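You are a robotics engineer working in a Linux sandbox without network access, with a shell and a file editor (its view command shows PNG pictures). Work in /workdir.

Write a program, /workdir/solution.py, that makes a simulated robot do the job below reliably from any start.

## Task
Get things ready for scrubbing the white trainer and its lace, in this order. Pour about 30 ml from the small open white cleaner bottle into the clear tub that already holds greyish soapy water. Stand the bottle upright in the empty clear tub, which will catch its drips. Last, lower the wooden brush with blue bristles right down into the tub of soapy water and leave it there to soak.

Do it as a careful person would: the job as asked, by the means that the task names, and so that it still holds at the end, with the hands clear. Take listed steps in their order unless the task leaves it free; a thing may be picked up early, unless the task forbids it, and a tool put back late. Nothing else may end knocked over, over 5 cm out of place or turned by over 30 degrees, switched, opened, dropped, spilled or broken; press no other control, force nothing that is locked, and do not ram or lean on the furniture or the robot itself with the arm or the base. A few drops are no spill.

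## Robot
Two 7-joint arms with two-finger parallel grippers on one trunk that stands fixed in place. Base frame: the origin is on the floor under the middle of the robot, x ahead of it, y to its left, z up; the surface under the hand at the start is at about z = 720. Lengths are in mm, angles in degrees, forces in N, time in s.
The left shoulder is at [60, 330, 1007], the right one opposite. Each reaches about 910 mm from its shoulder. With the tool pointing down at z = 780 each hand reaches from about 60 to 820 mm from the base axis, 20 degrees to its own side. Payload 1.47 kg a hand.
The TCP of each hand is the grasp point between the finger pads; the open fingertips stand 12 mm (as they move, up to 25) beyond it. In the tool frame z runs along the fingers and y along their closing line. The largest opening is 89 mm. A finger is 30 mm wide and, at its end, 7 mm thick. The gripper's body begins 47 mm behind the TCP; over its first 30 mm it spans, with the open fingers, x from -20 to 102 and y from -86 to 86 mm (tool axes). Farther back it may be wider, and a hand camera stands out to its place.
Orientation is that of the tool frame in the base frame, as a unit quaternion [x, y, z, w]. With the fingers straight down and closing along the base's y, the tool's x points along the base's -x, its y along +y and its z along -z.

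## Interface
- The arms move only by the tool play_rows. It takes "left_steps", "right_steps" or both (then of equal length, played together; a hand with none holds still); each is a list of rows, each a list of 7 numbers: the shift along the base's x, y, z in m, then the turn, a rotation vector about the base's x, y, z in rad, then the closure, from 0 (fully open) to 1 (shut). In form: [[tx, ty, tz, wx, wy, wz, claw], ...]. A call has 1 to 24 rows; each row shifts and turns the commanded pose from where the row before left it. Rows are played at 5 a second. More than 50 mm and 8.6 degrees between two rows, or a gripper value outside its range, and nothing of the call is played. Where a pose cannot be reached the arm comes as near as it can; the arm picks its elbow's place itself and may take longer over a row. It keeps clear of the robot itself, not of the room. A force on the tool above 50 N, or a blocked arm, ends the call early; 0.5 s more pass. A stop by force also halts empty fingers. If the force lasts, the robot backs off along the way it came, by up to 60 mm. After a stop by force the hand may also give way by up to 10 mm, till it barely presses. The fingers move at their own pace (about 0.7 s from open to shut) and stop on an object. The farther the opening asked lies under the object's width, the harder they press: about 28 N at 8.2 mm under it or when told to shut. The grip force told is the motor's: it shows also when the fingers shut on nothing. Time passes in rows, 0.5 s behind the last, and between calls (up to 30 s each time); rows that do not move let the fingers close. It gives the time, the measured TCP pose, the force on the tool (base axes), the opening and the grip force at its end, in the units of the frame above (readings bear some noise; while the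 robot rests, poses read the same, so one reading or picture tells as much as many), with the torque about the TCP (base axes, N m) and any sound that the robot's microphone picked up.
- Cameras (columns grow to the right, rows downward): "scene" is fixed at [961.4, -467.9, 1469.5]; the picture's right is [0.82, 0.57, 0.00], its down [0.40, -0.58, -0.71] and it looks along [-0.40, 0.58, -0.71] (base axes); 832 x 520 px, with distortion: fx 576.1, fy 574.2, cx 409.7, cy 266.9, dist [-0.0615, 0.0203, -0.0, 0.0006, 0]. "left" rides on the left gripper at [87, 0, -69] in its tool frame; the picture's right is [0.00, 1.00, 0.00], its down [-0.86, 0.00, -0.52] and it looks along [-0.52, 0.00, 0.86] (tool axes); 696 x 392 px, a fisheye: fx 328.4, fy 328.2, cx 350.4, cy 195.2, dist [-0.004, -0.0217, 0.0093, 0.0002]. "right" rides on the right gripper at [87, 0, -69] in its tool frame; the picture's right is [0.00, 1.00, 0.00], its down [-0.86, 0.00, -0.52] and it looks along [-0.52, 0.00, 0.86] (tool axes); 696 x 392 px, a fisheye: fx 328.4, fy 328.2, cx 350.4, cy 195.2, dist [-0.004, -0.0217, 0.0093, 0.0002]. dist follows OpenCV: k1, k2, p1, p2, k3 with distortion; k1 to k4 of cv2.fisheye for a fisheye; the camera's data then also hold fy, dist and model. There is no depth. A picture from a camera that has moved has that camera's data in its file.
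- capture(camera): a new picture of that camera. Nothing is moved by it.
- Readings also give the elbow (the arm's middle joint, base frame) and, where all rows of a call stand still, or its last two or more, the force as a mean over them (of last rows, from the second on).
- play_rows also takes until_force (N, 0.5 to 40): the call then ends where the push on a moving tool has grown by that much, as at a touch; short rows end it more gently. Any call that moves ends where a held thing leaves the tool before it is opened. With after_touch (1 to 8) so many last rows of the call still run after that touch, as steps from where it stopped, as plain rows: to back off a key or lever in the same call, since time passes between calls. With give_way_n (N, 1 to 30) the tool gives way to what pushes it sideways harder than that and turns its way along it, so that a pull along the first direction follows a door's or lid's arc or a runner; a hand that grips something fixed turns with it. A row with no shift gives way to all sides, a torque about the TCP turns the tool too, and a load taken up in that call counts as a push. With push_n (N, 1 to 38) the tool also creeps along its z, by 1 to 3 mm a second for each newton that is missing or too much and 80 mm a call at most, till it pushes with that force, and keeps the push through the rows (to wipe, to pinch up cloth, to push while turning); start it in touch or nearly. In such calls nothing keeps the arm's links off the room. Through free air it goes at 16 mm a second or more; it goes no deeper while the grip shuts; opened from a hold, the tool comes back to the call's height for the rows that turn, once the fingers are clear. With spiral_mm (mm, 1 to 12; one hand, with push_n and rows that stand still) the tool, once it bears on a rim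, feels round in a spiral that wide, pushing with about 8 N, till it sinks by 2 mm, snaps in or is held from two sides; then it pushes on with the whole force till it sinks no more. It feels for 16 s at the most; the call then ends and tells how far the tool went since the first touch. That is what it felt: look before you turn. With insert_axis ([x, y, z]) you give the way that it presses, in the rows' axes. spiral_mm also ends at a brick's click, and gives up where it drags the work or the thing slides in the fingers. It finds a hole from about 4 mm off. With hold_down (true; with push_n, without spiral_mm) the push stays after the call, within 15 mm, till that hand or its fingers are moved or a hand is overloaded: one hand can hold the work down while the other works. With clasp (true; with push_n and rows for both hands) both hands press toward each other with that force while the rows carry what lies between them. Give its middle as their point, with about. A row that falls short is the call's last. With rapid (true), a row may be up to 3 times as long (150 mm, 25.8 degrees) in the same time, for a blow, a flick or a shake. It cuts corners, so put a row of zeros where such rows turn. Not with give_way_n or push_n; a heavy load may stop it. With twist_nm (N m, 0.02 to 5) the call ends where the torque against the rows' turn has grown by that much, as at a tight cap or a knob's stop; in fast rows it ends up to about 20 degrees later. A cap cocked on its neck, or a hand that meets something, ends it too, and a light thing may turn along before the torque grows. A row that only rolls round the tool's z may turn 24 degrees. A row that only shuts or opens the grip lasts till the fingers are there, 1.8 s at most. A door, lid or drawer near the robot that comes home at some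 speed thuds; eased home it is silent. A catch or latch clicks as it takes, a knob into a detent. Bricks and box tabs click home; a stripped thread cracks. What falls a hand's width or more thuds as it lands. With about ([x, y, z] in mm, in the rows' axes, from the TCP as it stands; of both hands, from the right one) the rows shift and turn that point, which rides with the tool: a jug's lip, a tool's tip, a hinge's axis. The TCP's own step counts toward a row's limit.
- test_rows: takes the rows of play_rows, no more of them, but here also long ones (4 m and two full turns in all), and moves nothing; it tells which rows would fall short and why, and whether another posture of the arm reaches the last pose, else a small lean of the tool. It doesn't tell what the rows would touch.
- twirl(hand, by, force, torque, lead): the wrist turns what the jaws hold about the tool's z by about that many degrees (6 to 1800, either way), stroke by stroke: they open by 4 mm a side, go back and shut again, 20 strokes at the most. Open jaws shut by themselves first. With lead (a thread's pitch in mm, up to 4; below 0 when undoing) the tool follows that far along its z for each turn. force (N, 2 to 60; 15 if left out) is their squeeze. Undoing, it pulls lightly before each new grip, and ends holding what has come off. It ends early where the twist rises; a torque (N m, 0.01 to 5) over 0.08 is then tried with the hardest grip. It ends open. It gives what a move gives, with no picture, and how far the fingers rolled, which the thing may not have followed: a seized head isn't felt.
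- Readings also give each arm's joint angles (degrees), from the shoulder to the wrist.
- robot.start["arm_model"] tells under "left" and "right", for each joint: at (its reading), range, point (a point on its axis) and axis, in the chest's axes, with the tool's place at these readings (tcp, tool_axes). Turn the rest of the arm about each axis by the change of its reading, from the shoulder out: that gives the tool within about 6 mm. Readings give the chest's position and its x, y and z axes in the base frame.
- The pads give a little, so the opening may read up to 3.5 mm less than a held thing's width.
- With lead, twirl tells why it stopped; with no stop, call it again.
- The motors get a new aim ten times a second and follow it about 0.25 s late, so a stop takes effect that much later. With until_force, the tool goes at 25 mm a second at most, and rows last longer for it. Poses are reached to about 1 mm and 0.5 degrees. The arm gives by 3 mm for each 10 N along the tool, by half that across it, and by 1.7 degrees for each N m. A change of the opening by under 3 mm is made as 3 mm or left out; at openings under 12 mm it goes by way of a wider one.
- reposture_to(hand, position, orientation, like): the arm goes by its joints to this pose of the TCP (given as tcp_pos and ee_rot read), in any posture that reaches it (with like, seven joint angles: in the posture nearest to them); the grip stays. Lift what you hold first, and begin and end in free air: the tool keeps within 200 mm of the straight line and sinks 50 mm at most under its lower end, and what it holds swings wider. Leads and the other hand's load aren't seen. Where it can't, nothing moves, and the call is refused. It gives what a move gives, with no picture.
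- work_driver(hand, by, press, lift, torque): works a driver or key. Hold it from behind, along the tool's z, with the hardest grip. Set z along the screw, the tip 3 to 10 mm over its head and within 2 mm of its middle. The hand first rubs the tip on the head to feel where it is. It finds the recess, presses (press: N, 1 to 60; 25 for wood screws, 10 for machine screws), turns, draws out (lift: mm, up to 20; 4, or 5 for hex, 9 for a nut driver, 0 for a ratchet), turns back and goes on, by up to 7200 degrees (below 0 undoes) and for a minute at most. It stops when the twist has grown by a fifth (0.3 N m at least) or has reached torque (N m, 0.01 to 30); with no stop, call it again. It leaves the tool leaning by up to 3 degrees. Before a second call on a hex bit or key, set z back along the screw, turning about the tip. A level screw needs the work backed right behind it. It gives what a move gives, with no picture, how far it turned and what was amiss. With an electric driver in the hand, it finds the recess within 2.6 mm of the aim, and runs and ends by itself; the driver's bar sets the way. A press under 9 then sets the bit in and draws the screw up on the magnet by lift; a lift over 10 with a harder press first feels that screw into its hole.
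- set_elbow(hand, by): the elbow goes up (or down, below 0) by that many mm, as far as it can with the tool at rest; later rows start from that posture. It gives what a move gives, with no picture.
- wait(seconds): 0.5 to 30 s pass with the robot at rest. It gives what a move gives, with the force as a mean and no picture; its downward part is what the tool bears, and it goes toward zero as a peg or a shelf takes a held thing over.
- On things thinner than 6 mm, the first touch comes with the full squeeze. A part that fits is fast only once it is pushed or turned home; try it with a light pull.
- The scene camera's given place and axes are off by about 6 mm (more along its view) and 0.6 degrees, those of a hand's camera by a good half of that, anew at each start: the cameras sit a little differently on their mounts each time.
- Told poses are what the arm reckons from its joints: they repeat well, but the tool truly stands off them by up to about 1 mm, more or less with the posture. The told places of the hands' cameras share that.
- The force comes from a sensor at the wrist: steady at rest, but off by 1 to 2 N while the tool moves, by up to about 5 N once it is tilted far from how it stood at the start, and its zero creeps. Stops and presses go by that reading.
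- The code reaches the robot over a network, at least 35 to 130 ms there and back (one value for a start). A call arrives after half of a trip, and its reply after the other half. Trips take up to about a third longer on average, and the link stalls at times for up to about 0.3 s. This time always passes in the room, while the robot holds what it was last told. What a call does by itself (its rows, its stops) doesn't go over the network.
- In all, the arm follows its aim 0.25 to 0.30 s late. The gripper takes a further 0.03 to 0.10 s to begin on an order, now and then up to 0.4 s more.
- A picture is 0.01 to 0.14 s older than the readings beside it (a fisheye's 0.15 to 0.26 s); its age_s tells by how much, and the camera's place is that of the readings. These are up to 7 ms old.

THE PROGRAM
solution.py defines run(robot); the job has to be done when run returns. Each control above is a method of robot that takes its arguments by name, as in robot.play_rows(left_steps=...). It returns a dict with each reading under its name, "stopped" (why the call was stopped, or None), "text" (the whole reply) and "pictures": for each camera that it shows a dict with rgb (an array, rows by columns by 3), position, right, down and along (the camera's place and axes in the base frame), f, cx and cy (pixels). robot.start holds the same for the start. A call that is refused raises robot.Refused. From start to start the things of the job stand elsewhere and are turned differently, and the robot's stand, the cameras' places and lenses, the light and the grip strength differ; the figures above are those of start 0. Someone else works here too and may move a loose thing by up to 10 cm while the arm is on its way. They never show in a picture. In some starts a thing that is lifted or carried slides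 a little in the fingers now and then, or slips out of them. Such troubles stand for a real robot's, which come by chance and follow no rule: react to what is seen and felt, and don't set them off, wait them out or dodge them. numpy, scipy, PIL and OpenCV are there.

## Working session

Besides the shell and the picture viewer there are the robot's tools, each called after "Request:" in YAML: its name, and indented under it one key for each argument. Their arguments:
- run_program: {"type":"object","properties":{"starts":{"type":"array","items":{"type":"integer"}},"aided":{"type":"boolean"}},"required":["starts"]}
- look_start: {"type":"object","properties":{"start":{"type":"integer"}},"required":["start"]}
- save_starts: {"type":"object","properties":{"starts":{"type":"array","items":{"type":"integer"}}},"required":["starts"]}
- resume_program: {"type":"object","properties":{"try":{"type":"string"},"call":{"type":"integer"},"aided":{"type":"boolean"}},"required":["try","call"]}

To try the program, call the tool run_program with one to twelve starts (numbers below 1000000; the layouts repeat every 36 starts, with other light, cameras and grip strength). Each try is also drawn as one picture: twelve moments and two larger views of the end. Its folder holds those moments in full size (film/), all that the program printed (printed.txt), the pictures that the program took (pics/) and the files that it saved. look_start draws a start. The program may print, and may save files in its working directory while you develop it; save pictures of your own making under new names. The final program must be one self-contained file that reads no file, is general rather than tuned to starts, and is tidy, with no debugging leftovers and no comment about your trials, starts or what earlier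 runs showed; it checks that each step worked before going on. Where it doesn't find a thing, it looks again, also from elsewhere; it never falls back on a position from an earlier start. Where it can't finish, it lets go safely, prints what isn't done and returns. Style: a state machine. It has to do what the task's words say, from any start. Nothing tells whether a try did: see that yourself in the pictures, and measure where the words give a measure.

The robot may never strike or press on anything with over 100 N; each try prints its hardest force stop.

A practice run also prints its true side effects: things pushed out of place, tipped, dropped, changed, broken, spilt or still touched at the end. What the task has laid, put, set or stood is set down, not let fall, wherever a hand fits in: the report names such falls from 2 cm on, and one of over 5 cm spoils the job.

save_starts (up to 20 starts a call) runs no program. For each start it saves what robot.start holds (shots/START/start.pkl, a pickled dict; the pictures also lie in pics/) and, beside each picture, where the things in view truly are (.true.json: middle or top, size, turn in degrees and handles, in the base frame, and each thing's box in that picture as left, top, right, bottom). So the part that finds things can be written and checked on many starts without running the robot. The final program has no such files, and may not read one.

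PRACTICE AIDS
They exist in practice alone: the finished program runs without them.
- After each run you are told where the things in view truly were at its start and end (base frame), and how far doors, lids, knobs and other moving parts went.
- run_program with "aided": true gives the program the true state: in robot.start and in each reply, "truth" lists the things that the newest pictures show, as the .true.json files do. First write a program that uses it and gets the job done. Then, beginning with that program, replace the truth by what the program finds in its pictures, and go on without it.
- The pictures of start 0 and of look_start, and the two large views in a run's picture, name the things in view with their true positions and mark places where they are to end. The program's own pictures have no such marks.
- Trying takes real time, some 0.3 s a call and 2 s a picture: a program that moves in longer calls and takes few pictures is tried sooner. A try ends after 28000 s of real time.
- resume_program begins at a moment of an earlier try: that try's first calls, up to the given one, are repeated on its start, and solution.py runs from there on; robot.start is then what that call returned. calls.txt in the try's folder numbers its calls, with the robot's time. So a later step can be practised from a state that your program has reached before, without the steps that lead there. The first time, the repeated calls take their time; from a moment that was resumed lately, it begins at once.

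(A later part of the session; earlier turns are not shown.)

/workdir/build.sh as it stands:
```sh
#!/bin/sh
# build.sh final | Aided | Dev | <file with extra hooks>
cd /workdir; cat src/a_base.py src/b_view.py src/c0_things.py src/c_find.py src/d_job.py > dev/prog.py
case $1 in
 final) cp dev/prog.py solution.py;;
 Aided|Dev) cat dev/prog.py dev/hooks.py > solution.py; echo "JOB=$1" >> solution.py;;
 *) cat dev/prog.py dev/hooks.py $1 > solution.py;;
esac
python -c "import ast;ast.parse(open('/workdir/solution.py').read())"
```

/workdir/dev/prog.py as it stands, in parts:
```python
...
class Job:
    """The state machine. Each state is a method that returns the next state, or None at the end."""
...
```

```bash
cd /workdir && wc -l src/* && cat src/d_job.py
```

```text
  295 src/a_base.py
   73 src/b_view.py
  210 src/c0_things.py
  117 src/c_find.py
  587 src/d_job.py
 1282 total


# ---------------------------------------------------------------- grips

BrushGrip = namedtuple("BrushGrip", "position rotation lean offset opening")
TUB_LEAN = 21
# The tilts at which the bottle stops running, and the ml that it then still holds.
STOP_TILTS = np.array([76.0, 88.0, 92.8, 96.0, 100.0, 106.0])
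STOP_CONTENTS = np.array([70.0, 41.5, 25.0, 16.3, 7.0, 0.0])


def plan_bottle_grip(arm, bottle, tubs, setback):
    """Pose of a side grip on the standing bottle that is within reach and clear of the tubs.

    The hand stays about setback mm short of the bottle's axis, so that its camera looks into the mouth aslant.
    """
    outline = gripper_outline(72)
    best_cost, best = np.inf, None
    for swing, pitch, short in itertools.product(range(-45, 46, 15), (35, 32, 30), range(0, 19, 2)):
        yaw = arm.yaw_to(bottle) + swing
        rotation = facing(yaw, pitch)
        position = at_height(bottle, TABLE + BOTTLE_GRIP_HEIGHT) - short * heading(yaw)
        clearance = min(tub_clearance(tub, position + outline @ rotation.T) for tub in tubs)
        cost = (abs(swing) / 30 + (35 - pitch) / 5 + ((short + 2 * (35 - pitch) - setback) / 6) ** 2
                + max(0, 10 - clearance) ** 2 / 10)
        if cost < best_cost and arm.reaches(position, rotation):
            best_cost, best = cost, (position, rotation)
    if best is None:
        raise Trouble("the bottle is out of reach")
    return best


def plan_brush_grip(arm, brush, tubs, bottle, bumps):
    """A grip across the lying brush that is clear of the tubs and the bottle, or None.

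    A far brush is reached by leaning the hand along it; one that lies crosswise also needs the fingers to come
    down askew, so that it turns into line as they shut. Grips that lean little enough to enter the tub come first.
    After bumps into something beside the brush, the fingers open less and try its two ends in turn.
    """
    yaw = arm.yaw_to(brush.xy)
    crosswise = fold(brush.yaw - yaw)
    sign = np.sign(crosswise)

    def cost(skew, roll, lean, offset, opening):
        return ((skew / 30) ** 2 + (roll / 9) ** 2 + (lean / 40) ** 2 + (offset / 15) ** 2 + 2.5 * (lean > TUB_LEAN)
                + (72 - opening) / 20)

    def clearance(points):
        above = np.maximum(points[:, 2] - TUB_FLOOR - BOTTLE_HEIGHT, 0)
        beside = np.maximum(np.linalg.norm(points[:, :2] - bottle, axis=1) - BOTTLE_RADIUS, 0)
        return min(np.hypot(above, beside).min() - 12, *(tub_clearance(tub, points) for tub in tubs))

    offsets, openings = ([25 if bumps % 2 else -25], [58]) if bumps else ([0, 10, 20, -20], [72, 58])
    choices = sorted(itertools.product(range(0, 36, 5), range(0, 13, 3), range(0, 52, 3), offsets, openings),
                     key=lambda choice: cost(*choice))
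    for least_clearance, (skew, roll, lean, offset, opening) in itertools.product((5, -6), choices):
        grip_yaw = yaw + crosswise - sign * skew
        rotation = turn(heading(grip_yaw), -sign * roll) @ facing(grip_yaw, 90 - lean)
        opening = min(FULL_OPENING, opening + skew)
        position = at_height(brush.xy, TABLE + 32) - offset * heading(yaw + crosswise) - 16 * rotation[:, 2] * (1, 1, 0)
        if not arm.reaches(position, rotation):
            continue
        outline = np.vstack([gripper_outline(width) for width in (44, opening)]) @ rotation.T
        position[2] = TABLE + 6 - outline[:, 2].min()
        if arm.reaches(position, rotation) and clearance(position + outline) > least_clearance:
            return BrushGrip(position, rotation, lean, offset, opening)
    return None


class HeldBottle:
    """The bottle in an arm's fingers, in the tool frame, kept up to date from the hand's pictures."""

    def __init__(self, arm, mouth):
        self.arm = arm
        self.axis = arm.rotation.T @ UP
        self.mouth = self.gauged_mouth = arm.rotation.T @ (mouth - arm.position)

    @property
    def pitch(self):
        """The tool's dip that holds the bottle upright."""
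        return np.degrees(np.arcsin(-self.axis[2]))

    @property
    def tilt(self):
        return np.degrees(np.arccos(np.clip(self.arm.rotation[2] @ self.axis, -1, 1)))

    def outline(self):
        return np.vstack([ring(self.mouth - depth * self.axis, self.axis, radius, 12)
                          for depth, radius in ((0, 12), (SHOULDER_DEPTH, BOTTLE_RADIUS),
                                                (BOTTLE_HEIGHT, BOTTLE_RADIUS))])

    def spheres(self):
        return [(self.arm.position + self.arm.rotation @ (self.mouth - depth * self.axis), BOTTLE_RADIUS + 2)
                for depth in range(15, 115, 15)]

    def follow(self, view):
        """Find the bottle in the hand's picture, and tell how far its mouth has slid since it was last gauged."""
        position, rotation = self.arm.position, self.arm.rotation
        mouth, axis = position + rotation @ self.mouth, rotation @ self.axis
        for _ in range(2):
            mouth = find_mouth(view, mouth, axis)
            if mouth is None:
                raise Trouble("the bottle's mouth is not seen in the hand")
            slide = np.linalg.norm(rotation.T @ (mouth - position) - self.gauged_mouth)
            if slide < 1.5:
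                break
            mouth, axis = find_lean(view, mouth, axis, rotation[:, 1], 2 * slide)
        self.mouth, self.axis = rotation.T @ (mouth - position), rotation.T @ axis
        if self.mouth @ self.axis < 26:
            raise Trouble("the bottle has slid too far down")
        if not 26 < self.pitch < 46:
            raise Trouble("the bottle has turned too far in the fingers")
        return slide

    def gauge(self, view):
        """Ml in the upright bottle, or None; also refines its axis."""
        slide = self.follow(view)
        position, rotation = self.arm.position, self.arm.rotation
        contents, axis = look_into_bottle(view, position + rotation @ self.mouth, rotation @ self.axis, rotation[:, 1],
                                          min(2 + 2 * slide, 4))
        self.axis, self.gauged_mouth = rotation.T @ axis, self.mouth
        return contents

    def standing_pose(self, xy, base):
        """Pose that holds the bottle upright with its foot at a place."""
        rotation = facing(self.arm.yaw_to(xy), self.pitch)
        return at_height(xy, base + BOTTLE_HEIGHT) - rotation @ self.mouth, rotation

    def pouring_pose(self, xy, tilt):
        """Pose that tilts the bottle with its lip over a place, hand and bottle just clear of the tub's rim.

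        It tips nearly sideways, so that a pivot between the fingers hardly changes its tilt; close to the shoulder
        it tips more forward, which bends the wrist less.
        """
        sideways = np.interp(self.arm.distance_to(xy), (440, 590), (58, 80))
        rotation = turn(heading(90 - self.arm.side * sideways), tilt) @ facing(0, self.pitch)
        rotation = turn(UP, self.arm.yaw_to(xy) - bearing(rotation[:, 2])) @ rotation
        axis = rotation @ self.axis
        lip = rotation @ self.mouth - MOUTH_RADIUS * (UP - axis[2] * axis)
        lowest = (np.vstack([self.outline(), gripper_outline(40)]) @ rotation[2]).min()
        wrist = -247 * rotation[2, 2] - 76
        return at_height(xy - lip[:2], max(TUB_RIM + 12 - lowest, TABLE + 75 - wrist)), rotation


def tilt_that_leaves(contents):
    return np.interp(contents, STOP_CONTENTS[::-1], STOP_TILTS[::-1])


def contents_left_by(tilt):
    return np.interp(tilt, STOP_TILTS, STOP_CONTENTS)


# ---------------------------------------------------------------- the job

class Job:
    """The state machine. Each state is a method that returns the next state, or None at the end."""

    TRAVEL_HEIGHT = TABLE + 240
    CARRY_HEIGHT = TABLE + 205
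    MOST_VISITS = 20
    MOST_REPEATS = 6

    def __init__(self, robot):
        self.link = Link(robot)
        self.arms = [Arm(self.link, name) for name in ("left", "right")]
        self.visits = Counter()
        self.scene_error = np.zeros(3)
        self.bottle = self.brush = self.wet_tub = self.dry_tub = None
        self.held_bottle = self.brush_grip = self.taken_from = None
        self.tub_doubts = 0
        self.bumps = []
        self.full_readings = []
        self.last_tilt = self.poured = 0.0
        self.dosed = self.bottle_stands = self.brush_soaks = self.hands_clear = False

    def run(self):
        state = self.survey
        while state and self.visits[self.withdraw] < self.MOST_VISITS:
            if self.visits[state] == self.MOST_VISITS:
                print(f"{state.__name__}: tried too often")
                state = self.withdraw
            try:
                state = self.visit(state)
            except Trouble as trouble:
                print(f"{state.__name__}: {trouble}")
                state = self.withdraw if state == self.withdraw else self.recover
        self.report()

    def visit(self, state):
        """Run a state. One that keeps coming back to itself counts as a trouble, which leads to a fresh grip."""
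        self.visits[state] += 1
        following = state()
        if following == state and self.visits[state] % self.MOST_REPEATS == 0:
            raise Trouble("no headway is made")
        return following

    def next_step(self):
        if not self.bottle_stands:
            return self.take_bottle
        return self.withdraw if self.brush_soaks else self.take_brush

    def report(self):
        steps = {"pouring the cleaner": self.dosed, "standing the bottle in the empty tub": self.bottle_stands,
                 "putting the brush in the soapy water": self.brush_soaks, "moving the hands clear": self.hands_clear}
        if all(steps.values()):
            print(f"Done: about {self.poured:.0f} ml poured, the bottle stands in the empty tub, the brush soaks.")
        else:
            print("Not done:", "; ".join(step for step, done in steps.items() if not done))

    # ---- looking

    def look(self, *cameras):
        """New views of the named cameras, with the robot at rest."""
        self.link.call("wait", seconds=0.5)
        return [self.view(camera) for camera in cameras]

    def view(self, camera):
        spheres = self.load_spheres()
        for arm in self.arms:
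            links, gripper = arm.spheres()
            spheres += gripper if arm.name == camera else links + gripper
        picture = self.link.robot.capture(camera=camera)["pictures"][camera]
        return View(picture, spheres, self.scene_error if camera == "scene" else 0)

    def load_spheres(self):
        """Middles and radii of balls that cover what the working hand holds."""
        if self.brush_grip:
            position, rotation = self.brush_pose(Place(np.zeros(2), 0), 0)
            middles = (np.linspace((-36, 0, 17), (36, 0, 17), 5) - position) @ rotation
            return [(self.arm.position + self.arm.rotation @ middle, 28.0) for middle in middles]
        return self.held_bottle.spheres() if self.held_bottle else []

    def look_here(self):
        return self.look(self.arm.name, "scene")

    def look_over(self, xy, short, height, pitch):
        """Bring the working hand to stand short of a place, but not so near that the arm winds up, and look."""
        arm = self.arm
        short = min(short, arm.distance_to(xy) - NEAREST_REACH)
        yaw = arm.yaw_to(xy)
        rotation = facing(yaw, pitch)
        position = arm.within_reach(at_height(xy, height) - (short - 20) * heading(yaw), rotation) - 20 * heading(yaw)
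        if arm.held_width:
            arm.move(position, rotation)
        else:
            arm.rise_to(self.TRAVEL_HEIGHT)
            arm.swing_to(position, rotation)
        return self.look_here()

    def locate_bottle(self, views):
        """Find the bottle near its last place, and tell how far off that was."""
        last, self.bottle = self.bottle, find_bottle(views, Area(self.bottle, SHIFT_RANGE))
        self.bottle_stands = self.dosed and outline_distance(self.dry_tub, WATER_HALF, self.bottle) < -8
        return np.linalg.norm(self.bottle - last)

    def locate_brush(self, views):
        """Find the brush near its last place, and tell how far its ends were off."""
        last, self.brush = self.brush, find_brush(views, Area(self.brush.xy, SHIFT_RANGE))
        self.brush_soaks = outline_distance(self.wet_tub, WATER_HALF, self.brush.xy) < -12
        return np.hypot(np.linalg.norm(self.brush.xy - last.xy), fold(self.brush.yaw - last.yaw))

    def locate_tub(self, views, tub, other):
        place = follow_tub(views, tub, other, self.tub_doubts)
        self.tub_doubts += place is not tub
        if place is None:
            raise Trouble("the tub is not seen")
        return place

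    def wet_tub_stayed(self, views):
        last, self.wet_tub = self.wet_tub, self.locate_tub(views, self.wet_tub, self.dry_tub)
        return self.wet_tub is last

    def dry_tub_stayed(self, views):
        last, self.dry_tub = self.dry_tub, self.locate_tub(views, self.dry_tub, self.wet_tub)
        return self.dry_tub is last

    def gauge(self, view):
        """Ml in the held bottle: the median of all levels seen before the pour, or None if none was seen.

        After it, the level and what the last tilt leaves count alike; a shallow rest shows no clean level.
        """
        contents = self.held_bottle.gauge(view)
        if self.last_tilt:
            expected = contents_left_by(self.last_tilt)
            return (expected + (contents or expected)) / 2
        if contents:
            self.full_readings.append(contents)
        return np.median(self.full_readings) if self.full_readings else None

    # ---- moves that several states share

    def choose_arm(self, *places):
        """Take the arm that is nearest to the farthest of the places, and park the other."""
        self.arm = min(self.arms, key=lambda arm: max(arm.distance_to(xy) - spare for xy, spare in places))
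        self.park(*(arm for arm in self.arms if arm is not self.arm))

    def park(self, *arms):
        for arm in arms:
            position = np.array([470.0, arm.side * 400.0, 1040.0])
            if np.linalg.norm(arm.position - position) > 10:
                arm.rise_to(self.TRAVEL_HEIGHT)
                arm.swing_to(position, facing(-arm.side * 10, 45))

    def bring_bottle_to(self, xy):
        """Carry the bottle upright to where the hand sees a tub; give the views and the ml in the bottle."""
        for _ in range(3):
            pitch = self.held_bottle.pitch
            views = self.look_over(xy, 140, self.CARRY_HEIGHT, pitch)
            contents = self.gauge(views[0])
            if abs(self.held_bottle.pitch - pitch) < 2.5:
                return views, contents
        raise Trouble("the bottle keeps turning in the fingers")

    def tilt_bottle(self, tilt, rate):
        """Go to a tilt by rate degrees a row, with the lip over the soapy tub."""
        bottle = self.held_bottle
        tilts = np.linspace(bottle.tilt, tilt, int(abs(tilt - bottle.tilt) / rate) + 2)[1:]
        poses = [bottle.pouring_pose(self.wet_tub.xy, tilt) for tilt in tilts]
        self.arm.play(poses)
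        self.arm.confirm(*poses[-1])

    def choose_brush_grip(self):
        bumps = sum(np.linalg.norm(xy - self.brush.xy) < 15 for xy in self.bumps)
        return plan_brush_grip(self.arm, self.brush, (self.wet_tub, self.dry_tub), self.bottle, bumps)

    def brush_spot(self):
        """A place close to the brush's own, about in line with the arm, within easy reach and clear of the tubs."""
        yaw = self.arm.yaw_to(self.brush.xy)
        nearer = self.brush.xy - max(0, self.arm.distance_to(self.brush.xy) - 775) * heading(yaw)[:2]
        spine = np.linspace(-BRUSH_HALF[0], BRUSH_HALF[0], 5)[:, None]

        def clearance(spot):
            position, rotation = self.brush_pose(spot, TABLE)
            hand = position + gripper_outline(70) @ rotation.T
            back = at_height(spot.xy, TABLE) + spine * heading(spot.yaw)
            return min(min(tub_clearance(tub, hand), tub_clearance(tub, back) - BRUSH_HALF[1], 10)
                       for tub in (self.wet_tub, self.dry_tub))

        choices = itertools.product(range(0, 91, 15), (0, 30, -30), (0, 90, -90))
        return max((Place(nearer + shift * heading(yaw + aside)[:2], yaw + swing) for shift, swing, aside in choices),
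                   key=clearance)

    def brush_pose(self, place, base):
        """Pose that holds the gripped brush level at a place."""
        grip = self.brush_grip
        rotation = facing(place.yaw, 90 - grip.lean)
        position = at_height(place.xy, base + grip.position[2] - TABLE)
        return position - grip.offset * heading(place.yaw) - 16 * rotation[:, 2] * (1, 1, 0), rotation

    def let_go(self, opening):
        """Open the fingers and rise. Shut ones rise first: their tips may stand in the bottle's mouth."""
        arm = self.arm
        self.held_bottle = self.brush_grip = None
        if arm.is_shut:
            arm.open_to(0.0)
            arm.rise_to(arm.position[2] + 40, step=10)
        arm.open_to(opening)
        arm.rise_to(TABLE + 165, step=10)

    def put_back(self):
        """Let the fingers come to rest, set what is still in them down where it was taken, and let go."""
        arm = self.arm
        self.link.call("wait", seconds=1)
        if arm.closure == 1 and not arm.is_shut:
            arm.held_width = None
            position, rotation = self.taken_from
            if self.held_bottle:
                if self.held_bottle.tilt > 25:
                    self.tilt_bottle(0, 4)
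                rotation = facing(bearing(rotation[:, 2]), self.held_bottle.pitch)
            if np.linalg.norm(arm.position[:2] - position[:2]) > 25:
                arm.rise_to(self.CARRY_HEIGHT)
                arm.move(arm.within_reach(at_height(position, self.CARRY_HEIGHT), rotation), rotation)
            arm.lower_onto(position, rotation, np.inf)
        self.let_go(max(arm.opening, 58))

    # ---- states

    def survey(self):
        """Find the four things from both hands, each time from somewhat other places."""
        aside = (0, 70, -70)[(self.visits[self.survey] - 1) % 3]
        views = []
        for arm in self.arms:
            arm.rise_to(self.TRAVEL_HEIGHT)
        self.park(*self.arms)
        views += self.look("left", "right")
        self.scene_error = np.zeros(3)
        scene = self.view("scene")
        for ahead, middle, pitch in ((560, -60, 48), (650, 0, 26)):
            for arm in self.arms:
                arm.swing_to(np.array([ahead, middle + aside + arm.side * 175.0, 980.0]), facing(-arm.side * 16, pitch))
            views += self.look("left", "right")
        tubs = find_tubs(views)
        if self.wet_tub:
            self.wet_tub, self.dry_tub = sorted(tubs, key=lambda tub: tub.xy @ (self.dry_tub.xy - self.wet_tub.xy))
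        else:
            self.wet_tub, self.dry_tub = wet_then_dry(views, tubs)
        self.scene_error = camera_error(scene, tubs)
        self.bottle, self.brush = find_bottle(views, BENCH), find_brush(views, BENCH)
        self.locate_bottle(views)
        self.locate_brush(views)
        return self.next_step()

    def take_bottle(self):
        """Grip the bottle from the side and lift it."""
        self.choose_arm((self.bottle, 50), (self.wet_tub.xy, 0), (self.dry_tub.xy, 0))
        arm, tubs = self.arm, (self.wet_tub, self.dry_tub)
        setback = 7 if self.visits[self.take_bottle] % 2 else 11
        arm.open_to(72)
        self.locate_bottle(self.look_over(self.bottle, 70, self.TRAVEL_HEIGHT, 32))
        for _ in range(4):
            position, rotation = plan_bottle_grip(arm, self.bottle, tubs, setback)
            arm.rise_to(position[2] + 85)
            arm.move(position + 85 * UP, rotation)
            if self.locate_bottle(self.look_here()) > 12:
                continue
            position, rotation = plan_bottle_grip(arm, self.bottle, tubs, setback)
            arm.move(position + 70 * UP, rotation)
            if arm.move(position, rotation, step=5, touch=6):
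                raise Trouble("the hand met something beside the bottle")
            arm.confirm(position, rotation, 10)
            views = self.look_here()
            mouth = find_mouth(views[0], at_height(self.bottle, TABLE + BOTTLE_HEIGHT), UP)
            if mouth is not None and np.linalg.norm(mouth[:2] - self.bottle) < 10:
                break
            self.locate_bottle(views)
        else:
            raise Trouble("the bottle does not stay put")
        self.taken_from = arm.position, arm.rotation
        arm.shut_on(34, 44)
        self.held_bottle = HeldBottle(arm, mouth)
        self.gauge(self.look(arm.name)[0])
        arm.rise_to(self.CARRY_HEIGHT, step=12)
        self.gauge(self.look(arm.name)[0])
        return self.stand_bottle if self.dosed else self.pour

    def pour(self):
        """Gauge the bottle; while the dose is short, tilt it just so far that the missing part runs out.

        A top-up goes beyond the dose's own tilt by a bounded step, so that one wrong reading cannot empty the bottle.
        """
        bottle = self.held_bottle
        views, contents = self.bring_bottle_to(self.wet_tub.xy)
        if contents is None:
            raise Trouble("the cleaner's level is not seen")
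        full = np.median(self.full_readings)
        self.poured = full - contents
        held_back = contents - contents_left_by(self.last_tilt) if self.last_tilt else 0.0
        tilt = tilt_that_leaves(full - DOSE_ML - min(held_back, 7))
        if self.poured > DOSE_ML - 4 or contents < 3 or tilt < self.last_tilt + 0.5:
            self.dosed = True
            return self.stand_bottle
        if not self.wet_tub_stayed(views):
            return self.pour
        self.arm.move(*bottle.pouring_pose(self.wet_tub.xy, 0))
        self.tilt_bottle(tilt_that_leaves(contents) - 18, 4)
        views = self.look_here()
        slide = bottle.follow(views[0])
        off_middle = np.linalg.norm(self.locate_tub(views, self.wet_tub, self.dry_tub).xy - self.wet_tub.xy)
        if slide < 3 and off_middle < 18:
            self.tilt_bottle(tilt, 1.5)
            self.link.call("wait", seconds=6)
            self.last_tilt = tilt
        self.tilt_bottle(0, 4)
        return self.pour

    def stand_bottle(self):
        """Set the bottle down in the middle of the empty tub and let go."""
        arm, bottle = self.arm, self.held_bottle
        views, _ = self.bring_bottle_to(self.dry_tub.xy)
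        if not self.dry_tub_stayed(views):
            return self.stand_bottle
        hover = bottle.standing_pose(self.dry_tub.xy, TUB_RIM + 25)
        arm.move(*hover)
        arm.confirm(*hover)
        views = self.look_here()
        ready = bottle.follow(views[0]) < 3 and self.dry_tub_stayed(views)
        if not (ready and arm.lower_onto(*bottle.standing_pose(self.dry_tub.xy, TUB_FLOOR), 15)):
            arm.rise_to(self.CARRY_HEIGHT)
            return self.stand_bottle
        self.bottle = self.dry_tub.xy
        self.let_go(58)
        views = self.look_here()
        self.dry_tub_stayed(views)
        self.locate_bottle(views)
        if not self.bottle_stands:
            raise Trouble("the bottle does not stand in the empty tub")
        return self.next_step()

    def take_brush(self):
        """Grip the brush across its back and lift it."""
        self.choose_arm((self.brush.xy, 0), (self.wet_tub.xy, 0))
        arm = self.arm
        self.locate_brush(self.look_over(self.brush.xy, 70, self.TRAVEL_HEIGHT, 45))
        for _ in range(4):
            grip = self.choose_brush_grip()
            if grip is None:
                return self.drag_brush
            arm.open_to(grip.opening)
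            hover = arm.within_reach(grip.position + 85 * UP, grip.rotation)
            arm.move(hover, grip.rotation)
            if self.locate_brush(self.look_here()) > 14:
                continue
            grip = self.choose_brush_grip() or grip
            arm.open_to(grip.opening)
            arm.move(arm.within_reach(grip.position + 45 * UP, grip.rotation), grip.rotation, step=15)
            if arm.move(grip.position, grip.rotation, step=4, touch=6) and arm.position[2] > grip.position[2] + 6:
                self.bumps.append(self.brush.xy)
                raise Trouble("the hand met something beside the brush")
            arm.confirm(grip.position, grip.rotation, 10)
            if self.locate_brush(self.look_here()) < 12:
                break
            arm.rise_to(hover[2])
        else:
            raise Trouble("the brush does not stay put")
        self.taken_from, self.brush_grip = (arm.position, arm.rotation), grip
        arm.shut_on(30, 50)
        arm.rise_to(arm.position[2] + 50, step=10)
        return self.soak_brush if grip.lean <= TUB_LEAN else self.fetch_brush

    def drag_brush(self):
        """Press the shut fingertips on a brush that lies too far off to grip, and draw it nearer."""
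        arm = self.arm
        yaw = arm.yaw_to(self.brush.xy)
        rotation = facing(yaw, 35)
        fingertip = rotation @ (-15, 0, fingertip_reach(0))
        position = arm.within_reach(at_height(self.brush.xy, TABLE + BRUSH_HEIGHT) - fingertip, rotation)
        if outline_distance(self.brush, BRUSH_HALF, position + fingertip) > -4:
            raise Trouble("the brush is out of reach")
        arm.open_to(0.0)
        arm.move(arm.within_reach(position + 40 * UP, rotation), rotation)
        if arm.move(position - 16 * UP, rotation, step=3, touch=3):
            pull = -70 * heading(yaw)
            arm.move(arm.position + pull - 2 * UP, step=6)
            self.brush = Place(self.brush.xy + pull[:2], self.brush.yaw)
        arm.rise_to(TABLE + 130, step=15)
        return self.take_brush

    def fetch_brush(self):
        """Lay a far brush down nearer and in line with the arm, where it can be gripped more steeply."""
        arm, spot = self.arm, self.brush_spot()
        position, rotation = self.brush_pose(spot, TABLE)
        arm.move(position + 45 * UP, rotation, step=15)
        if not arm.lower_onto(position, rotation, 30):
            raise Trouble("the brush does not come to rest on the table")
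        self.brush = spot
        self.let_go(70)
        return self.take_brush

    def soak_brush(self):
        """Lower the brush to the floor of the soapy tub and let go."""
        arm = self.arm
        arm.rise_to(TABLE + 170)
        yaw = arm.yaw_to(self.wet_tub.xy)
        place = Place(self.wet_tub.xy, yaw + fold(self.wet_tub.yaw - yaw))
        for height in (TUB_RIM + 90, TUB_RIM + 25):
            hover = self.brush_pose(place, height)
            arm.move(*hover)
            arm.confirm(*hover)
            if not self.wet_tub_stayed(self.look_here()):
                return self.soak_brush
        if not arm.lower_onto(*self.brush_pose(place, TUB_FLOOR), 30):
            return self.soak_brush
        self.brush = place
        self.let_go(arm.opening + 8)
        views = self.look_here()
        self.wet_tub_stayed(views)
        self.locate_brush(views)
        if not self.brush_soaks:
            raise Trouble("the brush does not lie in the soapy tub")
        return self.next_step()

    def recover(self):
        """Put back whatever is still in the fingers, and look at everything anew."""
        self.put_back()
        return self.survey

    def withdraw(self):
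        """The last state, whether the job is done or given up: empty the hand and move both hands clear."""
        self.put_back()
        self.park(*self.arms)
        self.hands_clear = True


def run(robot):
    Job(robot).run()
```

```bash
cd /workdir && cat src/a_base.py; ls runs | tail; ls runs/051_start1132; cat runs/051_start1132/calls.txt | tail -40; cat runs/051_start1132/printed.txt
```

```text
"""Pour 30 ml of cleaner into the soapy tub, stand the bottle in the empty tub, put the brush in to soak.

Lengths are in mm and angles in degrees, in the robot's base frame.
"""
import functools
import itertools
from collections import Counter, namedtuple

import cv2
import numpy as np
from scipy import ndimage, optimize
from scipy.spatial.transform import Rotation

UP = np.array([0.0, 0.0, 1.0])
TABLE = 720.0

BOTTLE_HEIGHT = 114.0
BOTTLE_RADIUS = 20.0
MOUTH_RADIUS = 11.4
NECK_RADIUS = 10.8
NECK_LENGTH = 16.0
SHOULDER_DEPTH = 26.0
INNER_RADIUS = 18.8
INNER_HEIGHT = 112.0
BOTTLE_GRIP_HEIGHT = 72.0
BRUSH_HALF = np.array([52.0, 22.0])
BRUSH_HEIGHT = 34.0
TUB_HALF = np.array([81.0, 56.0])
TUB_FLOOR = TABLE + 4
TUB_RIM = TABLE + 62
WATER_HALF = np.array([67.0, 42.0])
WATER_LEVEL = TABLE + 16

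DOSE_ML = 30.0
FULL_OPENING = 89.0
WRIST_REACH = 642.0
NEAREST_REACH = 470.0

# A thing on the table: its middle (x, y) and the heading of its long side.
Place = namedtuple("Place", "xy yaw")


class Trouble(Exception):
    """A step did not work out."""


# ---------------------------------------------------------------- geometry

def unit(vector):
    return np.asarray(vector, float) / np.linalg.norm(vector)


def at_height(xy, z):
    return np.array([xy[0], xy[1], z], float)


def heading(yaw):
    return np.array([np.cos(np.radians(yaw)), np.sin(np.radians(yaw)), 0.0])


def bearing(vector):
    return np.degrees(np.arctan2(vector[1], vector[0]))


def turn(axis, angle):
    return Rotation.from_rotvec(np.radians(angle) * unit(axis)).as_matrix()


def fold(angle):
    """The angle between two lines, within -90 to 90."""
    return (angle + 90) % 180 - 90


def facing(yaw, pitch):
    """Tool orientation: fingers toward yaw, dipping by pitch, the camera on top."""
    z = np.cos(np.radians(pitch)) * heading(yaw) - np.sin(np.radians(pitch)) * UP
    y = heading(yaw - 90)
    return np.column_stack([np.cross(y, z), y, z])


def to_local(place, points):
    """Coordinates of points along and across a placed thing."""
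    return (np.asarray(points)[..., :2] - place.xy) @ turn(UP, place.yaw)[:2, :2]


def outline_distance(place, half, points):
    """How far points lie outside (above 0) or inside a placed rectangle."""
    over = np.abs(to_local(place, points)) - half
    return np.linalg.norm(np.maximum(over, 0), axis=-1) + np.minimum(over.max(axis=-1), 0)


def tub_clearance(tub, points):
    """Least distance of points from a tub's walls."""
    return np.hypot(outline_distance(tub, TUB_HALF - 2, points), np.maximum(points[:, 2] - TUB_RIM, 0)).min()


def ring(centre, axis, radius, count=48):
    first = unit(np.cross(axis, [0.3, 0.5, 0.1]))
    angles = np.linspace(0, 2 * np.pi, count, endpoint=False)[:, None]
    return centre + radius * (np.cos(angles) * first + np.sin(angles) * np.cross(axis, first))


def fingertip_reach(opening):
    return 24 - 12 * max(0.0, (opening - 44) / 45) ** 2


@functools.cache
def gripper_outline(opening):
    """Points on the gripper's edges, in the tool frame."""
    half, tip = opening / 2, fingertip_reach(opening)
    finger = [(15, half, tip), (15, half + 7, tip), (15, half + 13, tip - 35), (15, half + 32, tip - 61),
              (15, 58 + 0.32 * opening, -52)]
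    body = [(25, 0, -47), (25, 50, -47), (37, 50, -77), (37, 0, -77)]
    edges = [np.linspace(a, b, 6) for part in (finger, body) for a, b in zip(part, part[1:])]
    points = [np.vstack(edges) * (sx, sy, 1) for sx in (-1, 1) for sy in (-1, 1)]
    plug = list(itertools.product([-57], (-14, 14), (-80, -98, -115)))
    camera = list(itertools.product([104], (-22, 22), (-60, -98)))
    return np.vstack(points + [plug, camera])


# ---------------------------------------------------------------- arms

class Link:
    """The robot and its latest readings."""

    def __init__(self, robot):
        self.robot = robot
        self.readings = robot.start

    def call(self, control, **arguments):
        try:
            self.readings = getattr(self.robot, control)(**arguments)
        except self.robot.Refused as refusal:
            raise Trouble(f"{control} was refused: {refusal}") from refusal
        return self.readings["stopped"]


class Arm:
    """One arm: its kinematics and its moves."""

    ELBOW_UP = np.array([0.0, 30.0, 0.0, 90.0, 0.0, -10.0, 0.0])

    def __init__(self, link, name):
        self.link, self.name = link, name
        self.side = 1 if name == "left" else -1
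        self.closure = 1 - self.opening / FULL_OPENING
        self.held_width = None
        start = link.robot.start
        model, chest, axes = start["arm_model"][name], start["chest position"], np.array(start["chest axes"])
        self.model_angles = np.array(model["at"])
        self.ranges = np.array(model["range"])
        self.joint_points = np.array(model["point"]) @ axes + chest
        self.joint_axes = np.array([unit(axis) for axis in np.array(model["axis"]) @ axes])
        self.model_position = np.array(model["tcp"]) @ axes + chest
        self.model_rotation = Rotation.from_matrix((np.array(model["tool_axes"]) @ axes).T).as_matrix()
        self.shoulder = self.joint_points[1]

    def reading(self, key):
        return np.array(self.link.readings[f"{self.name}_{key}"], float)

    @property
    def position(self):
        return self.reading("tcp_pos")

    @property
    def rotation(self):
        return Rotation.from_quat(self.reading("ee_rot")).as_matrix()

    @property
    def opening(self):
        return float(self.reading("grip_width"))

    @property
    def is_shut(self):
        return self.opening < 10

    def yaw_to(self, xy):
        return bearing(xy[:2] - self.shoulder[:2])

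    def distance_to(self, xy):
        return np.linalg.norm(xy[:2] - self.shoulder[:2])

    def reaches(self, position, rotation):
        """Whether the wrist of this pose lies within the stretched arm's length."""
        flange = position - 247 * rotation[:, 2] - self.shoulder
        along = flange @ rotation[:, 2]
        return np.hypot(along, np.linalg.norm(flange - along * rotation[:, 2]) - 76) <= WRIST_REACH

    def within_reach(self, position, rotation):
        """The position, drawn in toward the shoulder as far as is needed to reach it."""
        inward = -3 * heading(self.yaw_to(position))
        candidates = (position + count * inward for count in range(100))
        return next((nearer for nearer in candidates if self.reaches(nearer, rotation)), position)

    def forward(self, angles):
        """Tool position and rotation, and each joint's point and axis, at these joint angles."""
        turns = Rotation.from_rotvec(self.joint_axes * np.radians(angles - self.model_angles)[:, None]).as_matrix()
        rotation, shift, points, axes = np.eye(3), np.zeros(3), [], []
        for point, axis, joint_turn in zip(self.joint_points, self.joint_axes, turns):
            points.append(rotation @ point + shift)
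            axes.append(rotation @ axis)
            shift = shift + rotation @ (point - joint_turn @ point)
            rotation = rotation @ joint_turn
        return rotation @ self.model_position + shift, rotation @ self.model_rotation, np.array(points), np.array(axes)

    def posture_for(self, position, rotation):
        """Joint angles for a pose, with the elbow up and the arm heading straight for it."""
        angles = self.ELBOW_UP.copy()
        angles[0] = self.yaw_to(position - 200 * rotation[:, 2])
        for _ in range(100):
            now_position, now_rotation, points, axes = self.forward(angles)
            error = np.r_[position - now_position, 200 * Rotation.from_matrix(rotation @ now_rotation.T).as_rotvec()]
            if np.linalg.norm(error) < 0.2:
                break
            jacobian = np.vstack([np.cross(axes, now_position - points).T, 200 * axes.T])
            damping = (25 + 2 * np.linalg.norm(error)) * np.eye(6)
            step = jacobian.T @ np.linalg.solve(jacobian @ jacobian.T + damping, error)
            step *= min(1.0, 0.3 / np.abs(step).max())
            angles = np.clip(angles + np.degrees(step), self.ranges[:, 0] + 3, self.ranges[:, 1] - 3)
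        return angles

    def swing_to(self, position, rotation):
        """Go to a pose high over the table by the joints, into a posture that is good to work from."""
        stopped = self.link.call("reposture_to", hand=self.name, position=np.asarray(position, float).tolist(),
                                 orientation=Rotation.from_matrix(rotation).as_quat().tolist(),
                                 like=self.posture_for(position, rotation).tolist())
        if stopped:
            raise Trouble(f"the {self.name} arm was stopped: {stopped}")

    def play(self, poses, step=45.0, touch=None):
        """Go through poses, by step mm a row at most.

        With touch (N), stop where the hand meets something, and tell whether it did.
        """
        poses = [(self.position, self.rotation)] + list(poses)
        rows = []
        for (last_position, last_rotation), (position, rotation) in zip(poses, poses[1:]):
            shift = position - last_position
            spin = Rotation.from_matrix(rotation @ last_rotation.T).as_rotvec()
            count = int(np.ceil(max(1, np.linalg.norm(shift) / step, np.degrees(np.linalg.norm(spin)) / 7)))
            rows += [[*(np.r_[shift / 1000, spin] / count).tolist(), float(np.clip(self.closure, 0, 1))]] * count
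        options = {"until_force": touch} if touch else {}
        for first in range(0, len(rows), 24):
            stopped = self.link.call("play_rows", **{f"{self.name}_steps": rows[first:first + 24]}, **options)
            if self.held_width and self.opening < self.held_width - 9:
                raise Trouble("the held thing has slipped")
            if stopped and touch and "as was asked" in stopped:
                return True
            if stopped:
                raise Trouble(f"the {self.name} arm was stopped: {stopped}")
        return False

    def move(self, position, rotation=None, step=35.0, touch=None):
        return self.play([(position, self.rotation if rotation is None else rotation)], step, touch)

    def confirm(self, position, rotation, slack=6.0):
        """Make sure that the hand stands where it was sent."""
        twist = np.degrees(Rotation.from_matrix(rotation @ self.rotation.T).magnitude())
        if np.linalg.norm(position - self.position) > slack or twist > 5:
            raise Trouble(f"the {self.name} hand fell short of its aim")

    def rise_to(self, height, step=25.0):
        if self.position[2] < height - 1:
            self.move(self.within_reach(at_height(self.position, height), self.rotation), step=step)

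    def lower_onto(self, position, rotation, leeway):
        """Go down to a pose and a little beyond till the load rests; tell whether it does within leeway above it."""
        touched = (self.move(position + 14 * UP, rotation, step=4, touch=3)
                   or self.move(position - 12 * UP, rotation, step=2, touch=2.5))
        return touched and self.position[2] < position[2] + leeway

    def open_to(self, opening):
        self.held_width = None
        self.closure = 1 - opening / FULL_OPENING
        self.play([(self.position, self.rotation)] * 6)
        if self.opening < opening - 10:
            raise Trouble("the fingers do not open")

    def shut_on(self, least, most):
        """Shut the fingers and make sure that they hold something of the right width."""
        self.open_to(0.0)
        if not least <= self.opening <= most:
            raise Trouble(f"the fingers shut to {self.opening:.0f} mm")
        self.held_width = self.opening

    def spheres(self):
        """Middles and radii of balls that cover the arm, to tell what it hides in a picture."""
        position, rotation, points, _ = self.forward(self.reading("joint angles"))
        flange = position - 247 * rotation[:, 2]
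        chain = [at_height(self.shoulder, TABLE), self.shoulder, points[3], points[5], flange,
                 position - 100 * rotation[:, 2]]
        links = np.vstack([np.linspace(a, b, 9) for a, b in zip(chain, chain[1:])])
        outline = gripper_outline(self.opening)
        gripper = self.position + np.vstack([outline, outline * (0, 1, 1)]) @ self.rotation.T
        return [(point, 65.0) for point in links], [(point, 7.0) for point in gripper]
051_start1130
051_start1131
051_start1132
051_start1133
051_start1134
051_start1135
051_start1136
051_start1137
051_start1138
052_start1132
calls.txt
film
film.png
pics
printed.txt
solution.py
91 160.5 s play_rows
92 163.8 s play_rows
93 165.2 s play_rows
94 166.5 s reposture_to
95 167.6 s wait
96 167.6 s capture
97 167.8 s capture
98 169.9 s play_rows
99 171.8 s play_rows
100 172.9 s wait
101 173.0 s capture
102 173.2 s capture
103 175.3 s play_rows
104 176.7 s play_rows
105 179.8 s play_rows
106 180.9 s wait
107 181.0 s capture
108 181.2 s capture
109 183.7 s play_rows
110 185.5 s play_rows
111 187.1 s play_rows
112 189.5 s play_rows
113 190.6 s wait
114 190.6 s capture
115 190.8 s capture
116 193.6 s play_rows
117 194.7 s wait
118 194.8 s capture
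119 194.9 s capture
120 200.9 s play_rows
121 203.4 s play_rows
122 205.4 s play_rows
123 208.7 s play_rows
124 209.8 s wait
125 209.8 s capture
126 210.0 s capture
127 213.5 s wait
128 215.6 s play_rows
129 217.0 s play_rows
130 219.1 s reposture_to
Done: about 30 ml poured, the bottle stands in the empty tub, the brush soaks.
```

```bash
cd /workdir && cat dev/x13.py; cat dev/hooks.py; ls runs/052*; cat runs/052*/printed.txt; cat src/c0_things.py
```

```text
def run(robot):
    j=Job(robot);a=j.arms[0];a.closure=1
    def rep(t):
        r=j.link.readings;print(t,np.round(a.position,1),a.opening,r['left_contact_force'],r['left_ft_torque'],r['stopped']);robot.capture(camera='scene');robot.capture(camera='left')
    rep('down');a.open_to(a.opening+8);rep('open')
    for i in range(6):
        a.rise_to(a.position[2]+(10 if i<3 else 20),step=10);rep('up')


# ======== development hooks (not part of the final program)
import pickle, sys, traceback
BOT,WET,DRY,BRU='white cleaner bottle','right plastic tub','left plastic tub','blue scrubbing brush'
class Spy:
    def __init__(s,robot):
        s.r=robot;s.start=robot.start;s.Refused=robot.Refused;s.truth={};s.log=[];s.moves=[];s.last=robot.start;s.note(robot.start)
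    def note(s,r):
        for t in r.get('truth') or []: s.truth[t['name']]=t
    def __getattr__(s,n):
        def f(**k):
            r=getattr(s.r,n)(**k);s.note(r)
            if n!='capture':
                s.last=r;s.moves.append((n,[x.name for x in traceback.extract_stack()[-6:-2]],{a:b for a,b in r.items() if a not in('pictures','truth','arm_model')}))
            return r
        return f
def tplace(t,off=0): return Place(np.array(t['centre'][:2]),t['yaw']+off)
class Dev(Job):
    def view(s,camera):
        spy=s.link.robot
        spheres=s.load_spheres()
        for arm in s.arms:
            l,g=arm.spheres();spheres+=g if arm.name==camera else l+g
        pic=spy.capture(camera=camera)['pictures'][camera];v=View(pic,spheres,s.scene_error if camera=='scene' else 0)
        hb=s.held_bottle
        spy.log.append(dict(cam=camera,stack=[x.name for x in traceback.extract_stack()[-6:-1]],pic={a:b for a,b in pic.items() if a!='rgb'},
            png=cv2.imencode('.png',np.ascontiguousarray(pic['rgb'][...,::-1]),[16,1])[1],free=np.packbits(v.free>0),truth=dict(spy.truth),call=len(spy.moves)+len(spy.log)+1,
            read={a:b for a,b in spy.last.items() if a not in('pictures','truth','arm_model','text')},arm=s.arm.name,err=s.scene_error,
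            held=hb and (hb.mouth.copy(),hb.axis.copy()),belief=(s.bottle,s.brush and tuple(s.brush),s.wet_tub and tuple(s.wet_tub),s.dry_tub and tuple(s.dry_tub))))
        return v
    def bring_bottle_to(s,xy):
        t,c=Job.bring_bottle_to(s,xy);s.doses.append((s.last_tilt and round(float(s.last_tilt),1),round(float(c),1)));return t,c
def run(robot):
    spy=Spy(robot);j=JOB(spy);j.doses=[]
    try: j.run()
    finally:
        print([round(float(x),1) for x in j.full_readings],j.doses)
        pickle.dump((spy.log,spy.moves,j.doses),open('log.pkl','wb'))
calls.txt
film
film.png
pics
printed.txt
solution.py
down [592.9  11.5 759.4] 44.0 [-0.1, 0.5, -0.1] [-0.06, -0.01, -0.03] stopped in row 9 (left hand): the force on the tool changed by as much as was asked; the commanded pose now lies on the row's line, as far along as the tool got
open [592.7  11.5 759.4] 51.6 [-0.1, 0.6, -0.2] [-0.08, -0.02, -0.03] None
up [592.3  11.6 769.1] 51.6 [0.1, 0.8, -0.8] [-0.11, -0.02, -0.04] None
up [592.1  11.  778.4] 51.6 [0.0, 0.4, -0.5] [-0.05, -0.01, -0.04] None
up [592.   11.8 788.7] 51.6 [-0.4, 0.4, -0.9] [-0.05, -0.09, -0.04] None
up [592.5  11.7 808.3] 51.6 [-0.2, 0.4, -0.6] [-0.03, -0.05, -0.03] None
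up [592.   11.4 828.9] 51.6 [0.1, 0.4, -0.6] [-0.05, -0.01, -0.02] None
up [591.9  11.5 849.5] 51.6 [0.1, 0.6, -0.8] [-0.08, -0.02, -0.04] None


# ---------------------------------------------------------------- things on the bench

CELL = 2
YAWS = np.arange(0, 180, 4)
BENCH = Area((710, -40), (290, 440), slack=10)
SHIFT_RANGE = 112

# A rounded rectangle: its height, half size and corner radius.
Outline = namedtuple("Outline", "z half corner")
TUB_LINES = (Outline(TUB_RIM, (83, 58), 22), Outline(TUB_FLOOR, (68.5, 43.5), 11))
TUB_MARGIN = 100
BRUSH_MARGIN = 64


def template_distances(half, corner, yaw, margin):
    """For the cells of a template, how far they lie outside a turned rounded rectangle."""
    cells = Area((0, 0), margin).grid(0, CELL)
    return outline_distance(Place(np.zeros(2), yaw), np.subtract(half, corner), cells) - corner


def match(field, template):
    """How well a template fits a field, for each yaw and each cell."""
    return np.array([cv2.matchTemplate(np.float32(field), template(yaw), cv2.TM_CCORR) for yaw in YAWS])


def pooled(area, scores):
    """The sum of several views' scores, each widened by as much as the view may be off."""
    width = 2 * area.slack // CELL + 1
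    return sum(0.25 * score + 0.75 * ndimage.maximum_filter(score, (1, width, width)) for score in scores)


def nearest_yaw(yaw):
    return np.abs(fold(YAWS - yaw)).argmin()


def highest_peak(scores, area):
    """The place at the middle of the highest peak of scores by yaw and cell, and its height."""
    cells = area.grid(0, CELL)[..., :2]
    top = scores.max()
    summit = cells[np.unravel_index(scores.argmax(), scores.shape)[1:]]
    near = np.linalg.norm(cells - summit, axis=-1) < 12
    weights = np.maximum(scores[:, near] - top + 0.1 * abs(top) + 1e-6, 1e-12)
    yaw = np.angle(weights.sum(axis=1) @ np.exp(2j * np.radians(YAWS[:len(scores)])), deg=True) / 2
    return Place(np.average(cells[near], axis=0, weights=weights.sum(axis=0)), yaw), top


def against_bench(colour, weight):
    """Log colours less the bench's own."""
    return colour - (np.median(colour[weight > 0], axis=0) if weight.any() else 0)


def line_field(view, area, z):
    """Thin light lines at a height, as vectors that turn by twice the lines' direction."""
    colour, weight = view.top_view(area, z, 1, TUB_MARGIN)
    light = cv2.GaussianBlur(colour.mean(axis=2), (0, 0), 1.3)
    xx, xy, yy = (cv2.Sobel(light, -1, order, 2 - order) / 4 for order in (0, 1, 2))
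    colour = cv2.blur(against_bench(colour, weight), (5, 5))
    plain = cv2.erode(np.uint8((colour.min(axis=2) > -0.5) & (np.ptp(colour, axis=2) < 0.25)), np.ones((9, 9)))
    field = np.dstack([yy - xx, -2 * xy]) * ((xx + yy < 0) * (weight > 0) * plain)[..., None]
    field = cv2.GaussianBlur(field, (0, 0), 2.2)
    return (field * (weight / (np.linalg.norm(field, axis=2) + 0.0006))[..., None])[::CELL, ::CELL]


@functools.cache
def tub_template(yaw):
    layers = []
    for line in TUB_LINES:
        distances = template_distances(line.half, line.corner, yaw, TUB_MARGIN)
        normal = np.arctan2(*np.gradient(distances)[::-1])
        strength = np.exp(-(distances / 1.5) ** 2 / 2)
        layers += [part(2 * normal) * strength / strength.sum() for part in (np.cos, np.sin)]
    return np.float32(np.dstack(layers))


def tub_scores(views, area):
    """A clear tub shows as two light lines, one round its rim and one round its floor."""
    fields = (np.dstack([line_field(view, area, line.z) for line in TUB_LINES]) for view in views)
    return pooled(area, (match(field, tub_template) for field in fields))


def apart_from(tub, area):
    """The cells of an area where another tub's middle can lie."""
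    return outline_distance(tub, TUB_HALF, area.grid(0, CELL)) > TUB_HALF[1] - 12


def wetness(views, tub):
    """Soapy water is greyer than the bench and darkens it round the tub's floor; this tells by how much."""
    area = Area(tub.xy, 110)
    distances = outline_distance(tub, WATER_HALF, area.grid(0, CELL))
    total = count = 0
    for view in views:
        colour, weight = view.top_view(area, WATER_LEVEL, CELL, 0)
        bands = [(weight > 0) & (low < distances) & (distances < high) for low, high in ((-50, -4), (3, 11), (22, 36))]
        if min(band.sum() for band in bands) > 200:
            inside, shade, bench = (np.median(colour[band], axis=0) for band in bands)
            share = weight[bands[0]].sum()
            total += share * (np.mean(bench - shade) + 3 * (inside - bench) @ (-1, 0, 1))
            count += share
    return total / max(count, 1)


def tub_in_sight(views, tub):
    """How much of a tub's lines the views can show, 1 for each line in each clear near view."""
    area = Area(tub.xy, TUB_MARGIN)
    return sum(np.average(view.top_view(area, line.z, CELL, 0)[1],
                          weights=abs(template_distances(line.half, line.corner, tub.yaw, TUB_MARGIN)) < 2)
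               for view in views for line in TUB_LINES)


@functools.cache
def brush_template(yaw):
    inside = 1 / (1 + np.exp(template_distances(BRUSH_HALF, 6, yaw, BRUSH_MARGIN) / 3))
    return np.float32(inside / inside.sum())


def brush_scores(views, area):
    """The brush shows as a dark block with tufts of blue, bordered by wood."""
    field = 0
    for view in views:
        colour, weight = view.top_view(area, TABLE + 26, CELL, BRUSH_MARGIN)
        red, green, blue = np.moveaxis(against_bench(colour, weight), -1, 0)
        tufts = (blue - red > 0.3) & (blue - green > 0.25) & (red < -0.7) & (red < green + 0.2)
        bristles = (cv2.blur(np.float32(tufts), (7, 7)) > 0.06) & (green < -0.6) & (red < green + 0.6)
        colour, _ = view.top_view(area, TABLE + 12, CELL, BRUSH_MARGIN)
        red, green, blue = np.moveaxis(against_bench(colour, weight), -1, 0)
        wood = (green - blue > 0.12) & (red - green > 0.1) & (red - green < 0.6)
        field = field + weight ** 2 * (np.maximum(1.4 * bristles, 0.9 * wood) - 0.4)
    return match(field, brush_template)


def bottle_scores(views, area):
    """The standing bottle shows as a dark grey disc in a light ring, at the height of its mouth."""
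    margin, scores = 16, []
    for view in views:
        colour, weight = view.top_view(area, TABLE + BOTTLE_HEIGHT + 1, 1, margin)
        colour = cv2.GaussianBlur(against_bench(colour, weight), (0, 0), 0.7)
        light, tint = colour.mean(axis=2), np.ptp(colour, axis=2)

        def at(image, radius, angle):
            row, column = np.rint(margin + radius * heading(angle)[:2]).astype(int)
            return image[row:row + len(image) - 2 * margin:CELL, column:column + image.shape[1] - 2 * margin:CELL]

        votes = []
        for angle in range(0, 360, 20):
            inner, outer = at(light, 8.5, angle), np.maximum(at(light, 11.5, angle), at(light, 13, angle))
            vote = np.minimum.reduce([(outer - inner - 0.1) / 0.25, (outer + 0.4) / 0.25,
                                      (0.55 - at(tint, 6, angle)) / 0.1])
            votes.append(np.clip(vote, -1, 1) * (at(weight, 8.5, angle) > 0))
        scores.append(np.maximum(np.mean(votes, axis=0), 0)[None] ** 3 * np.sqrt(at(weight, 0, 0)))
    return pooled(area, scores)


def find_bottle(views, area):
    place, score = highest_peak(bottle_scores(views, area), area)
    if score < 0.25:
        raise Trouble("the bottle is not seen standing")
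    return place.xy


def find_brush(views, area):
    place, score = highest_peak(brush_scores(views, area), area)
    if score < 0.2:
        raise Trouble("the brush is not seen")
    return place


def find_tubs(views):
    scores, tubs = tub_scores(views, BENCH), []
    for _ in range(4):
        tub, score = highest_peak(scores, BENCH)
        if score > max(1.0, 0.36 * tub_in_sight(views, tub)):
            tubs.append(tub)
        if len(tubs) == 2:
            return tubs
        scores = scores * apart_from(tub, BENCH)
    raise Trouble("the two tubs are not both seen")


def wet_then_dry(views, tubs):
    """The two tubs, the one with the soapy water first."""
    first, second = (wetness(views, tub) for tub in tubs)
    if max(first, second) < 0.08 or abs(first - second) < 0.04:
        raise Trouble("the soapy tub is not told from the empty one")
    return tubs if first > second else tubs[::-1]


def follow_tub(views, tub, other, doubts):
    """The tub itself if it still stands there, else its new place, or None if it is not seen.

    A place's fit is its score, counted by how much of a tub would be in sight there. The more often views have
    cast doubt on a tub's place, the more it takes to leave the known one, so that two views cannot disagree forever.
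    """
    area = Area(tub.xy, SHIFT_RANGE)
    within_range = np.linalg.norm(area.grid(0, CELL)[..., :2] - tub.xy, axis=-1) < SHIFT_RANGE
    scores = tub_scores(views, area) * apart_from(other, area) * within_range
    place, score = highest_peak(scores, area)
    old_score = scores[nearest_yaw(tub.yaw), SHIFT_RANGE // CELL, SHIFT_RANGE // CELL]
    fit, old_fit = score / (tub_in_sight(views, place) + 0.2), (old_score + 0.1) / (tub_in_sight(views, tub) + 0.2)
    if old_score < (0.78 - 0.1 * doubts) * score and fit > max(0.38, old_fit):
        return place
    return tub if old_fit > max(0.33 - 0.08 * doubts, 0.1) else None


def camera_error(view, tubs):
    """How far from their known places a far camera shows the tubs."""
    scores = sum(tub_scores([view], Area(tub.xy, 28))[[nearest_yaw(tub.yaw)]] for tub in tubs)
    offset, score = highest_peak(scores, Area((0, 0), 28))
    return at_height(offset.xy, 0) * (score > 0.4)
```

```bash
cd /workdir && cat > dev/x14.py <<'E'
def run(robot):
    j=Job(robot);a=j.arms[0];a.closure=1-51.6/89
    def rep(t):
        r=j.link.readings;print(t,r['t'],np.round(a.position,1),a.opening,r['left_contact_force'],r['left_ft_torque'],r['left_joint angles'],r['stopped']);robot.capture(camera='scene');robot.capture(camera='left')
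    rep('start');print(robot.start['text'][:600])
E
./build.sh dev/x14.py; ls runs/051_start1132/pics | tail -12; ls runs/051_start1132/film
```

```text
130_left.json
130_left.png
131_scene.json
131_scene.png
134_left.json
134_left.png
135_scene.json
135_scene.png
142_left.json
142_left.png
143_scene.json
143_scene.png
00_0s.png
01_13s.png
02_56s.png
03_70s.png
04_80s.png
05_101s.png
06_116s.png
07_133s.png
08_147s.png
09_168s.png
10_195s.png
11_219s.png
```

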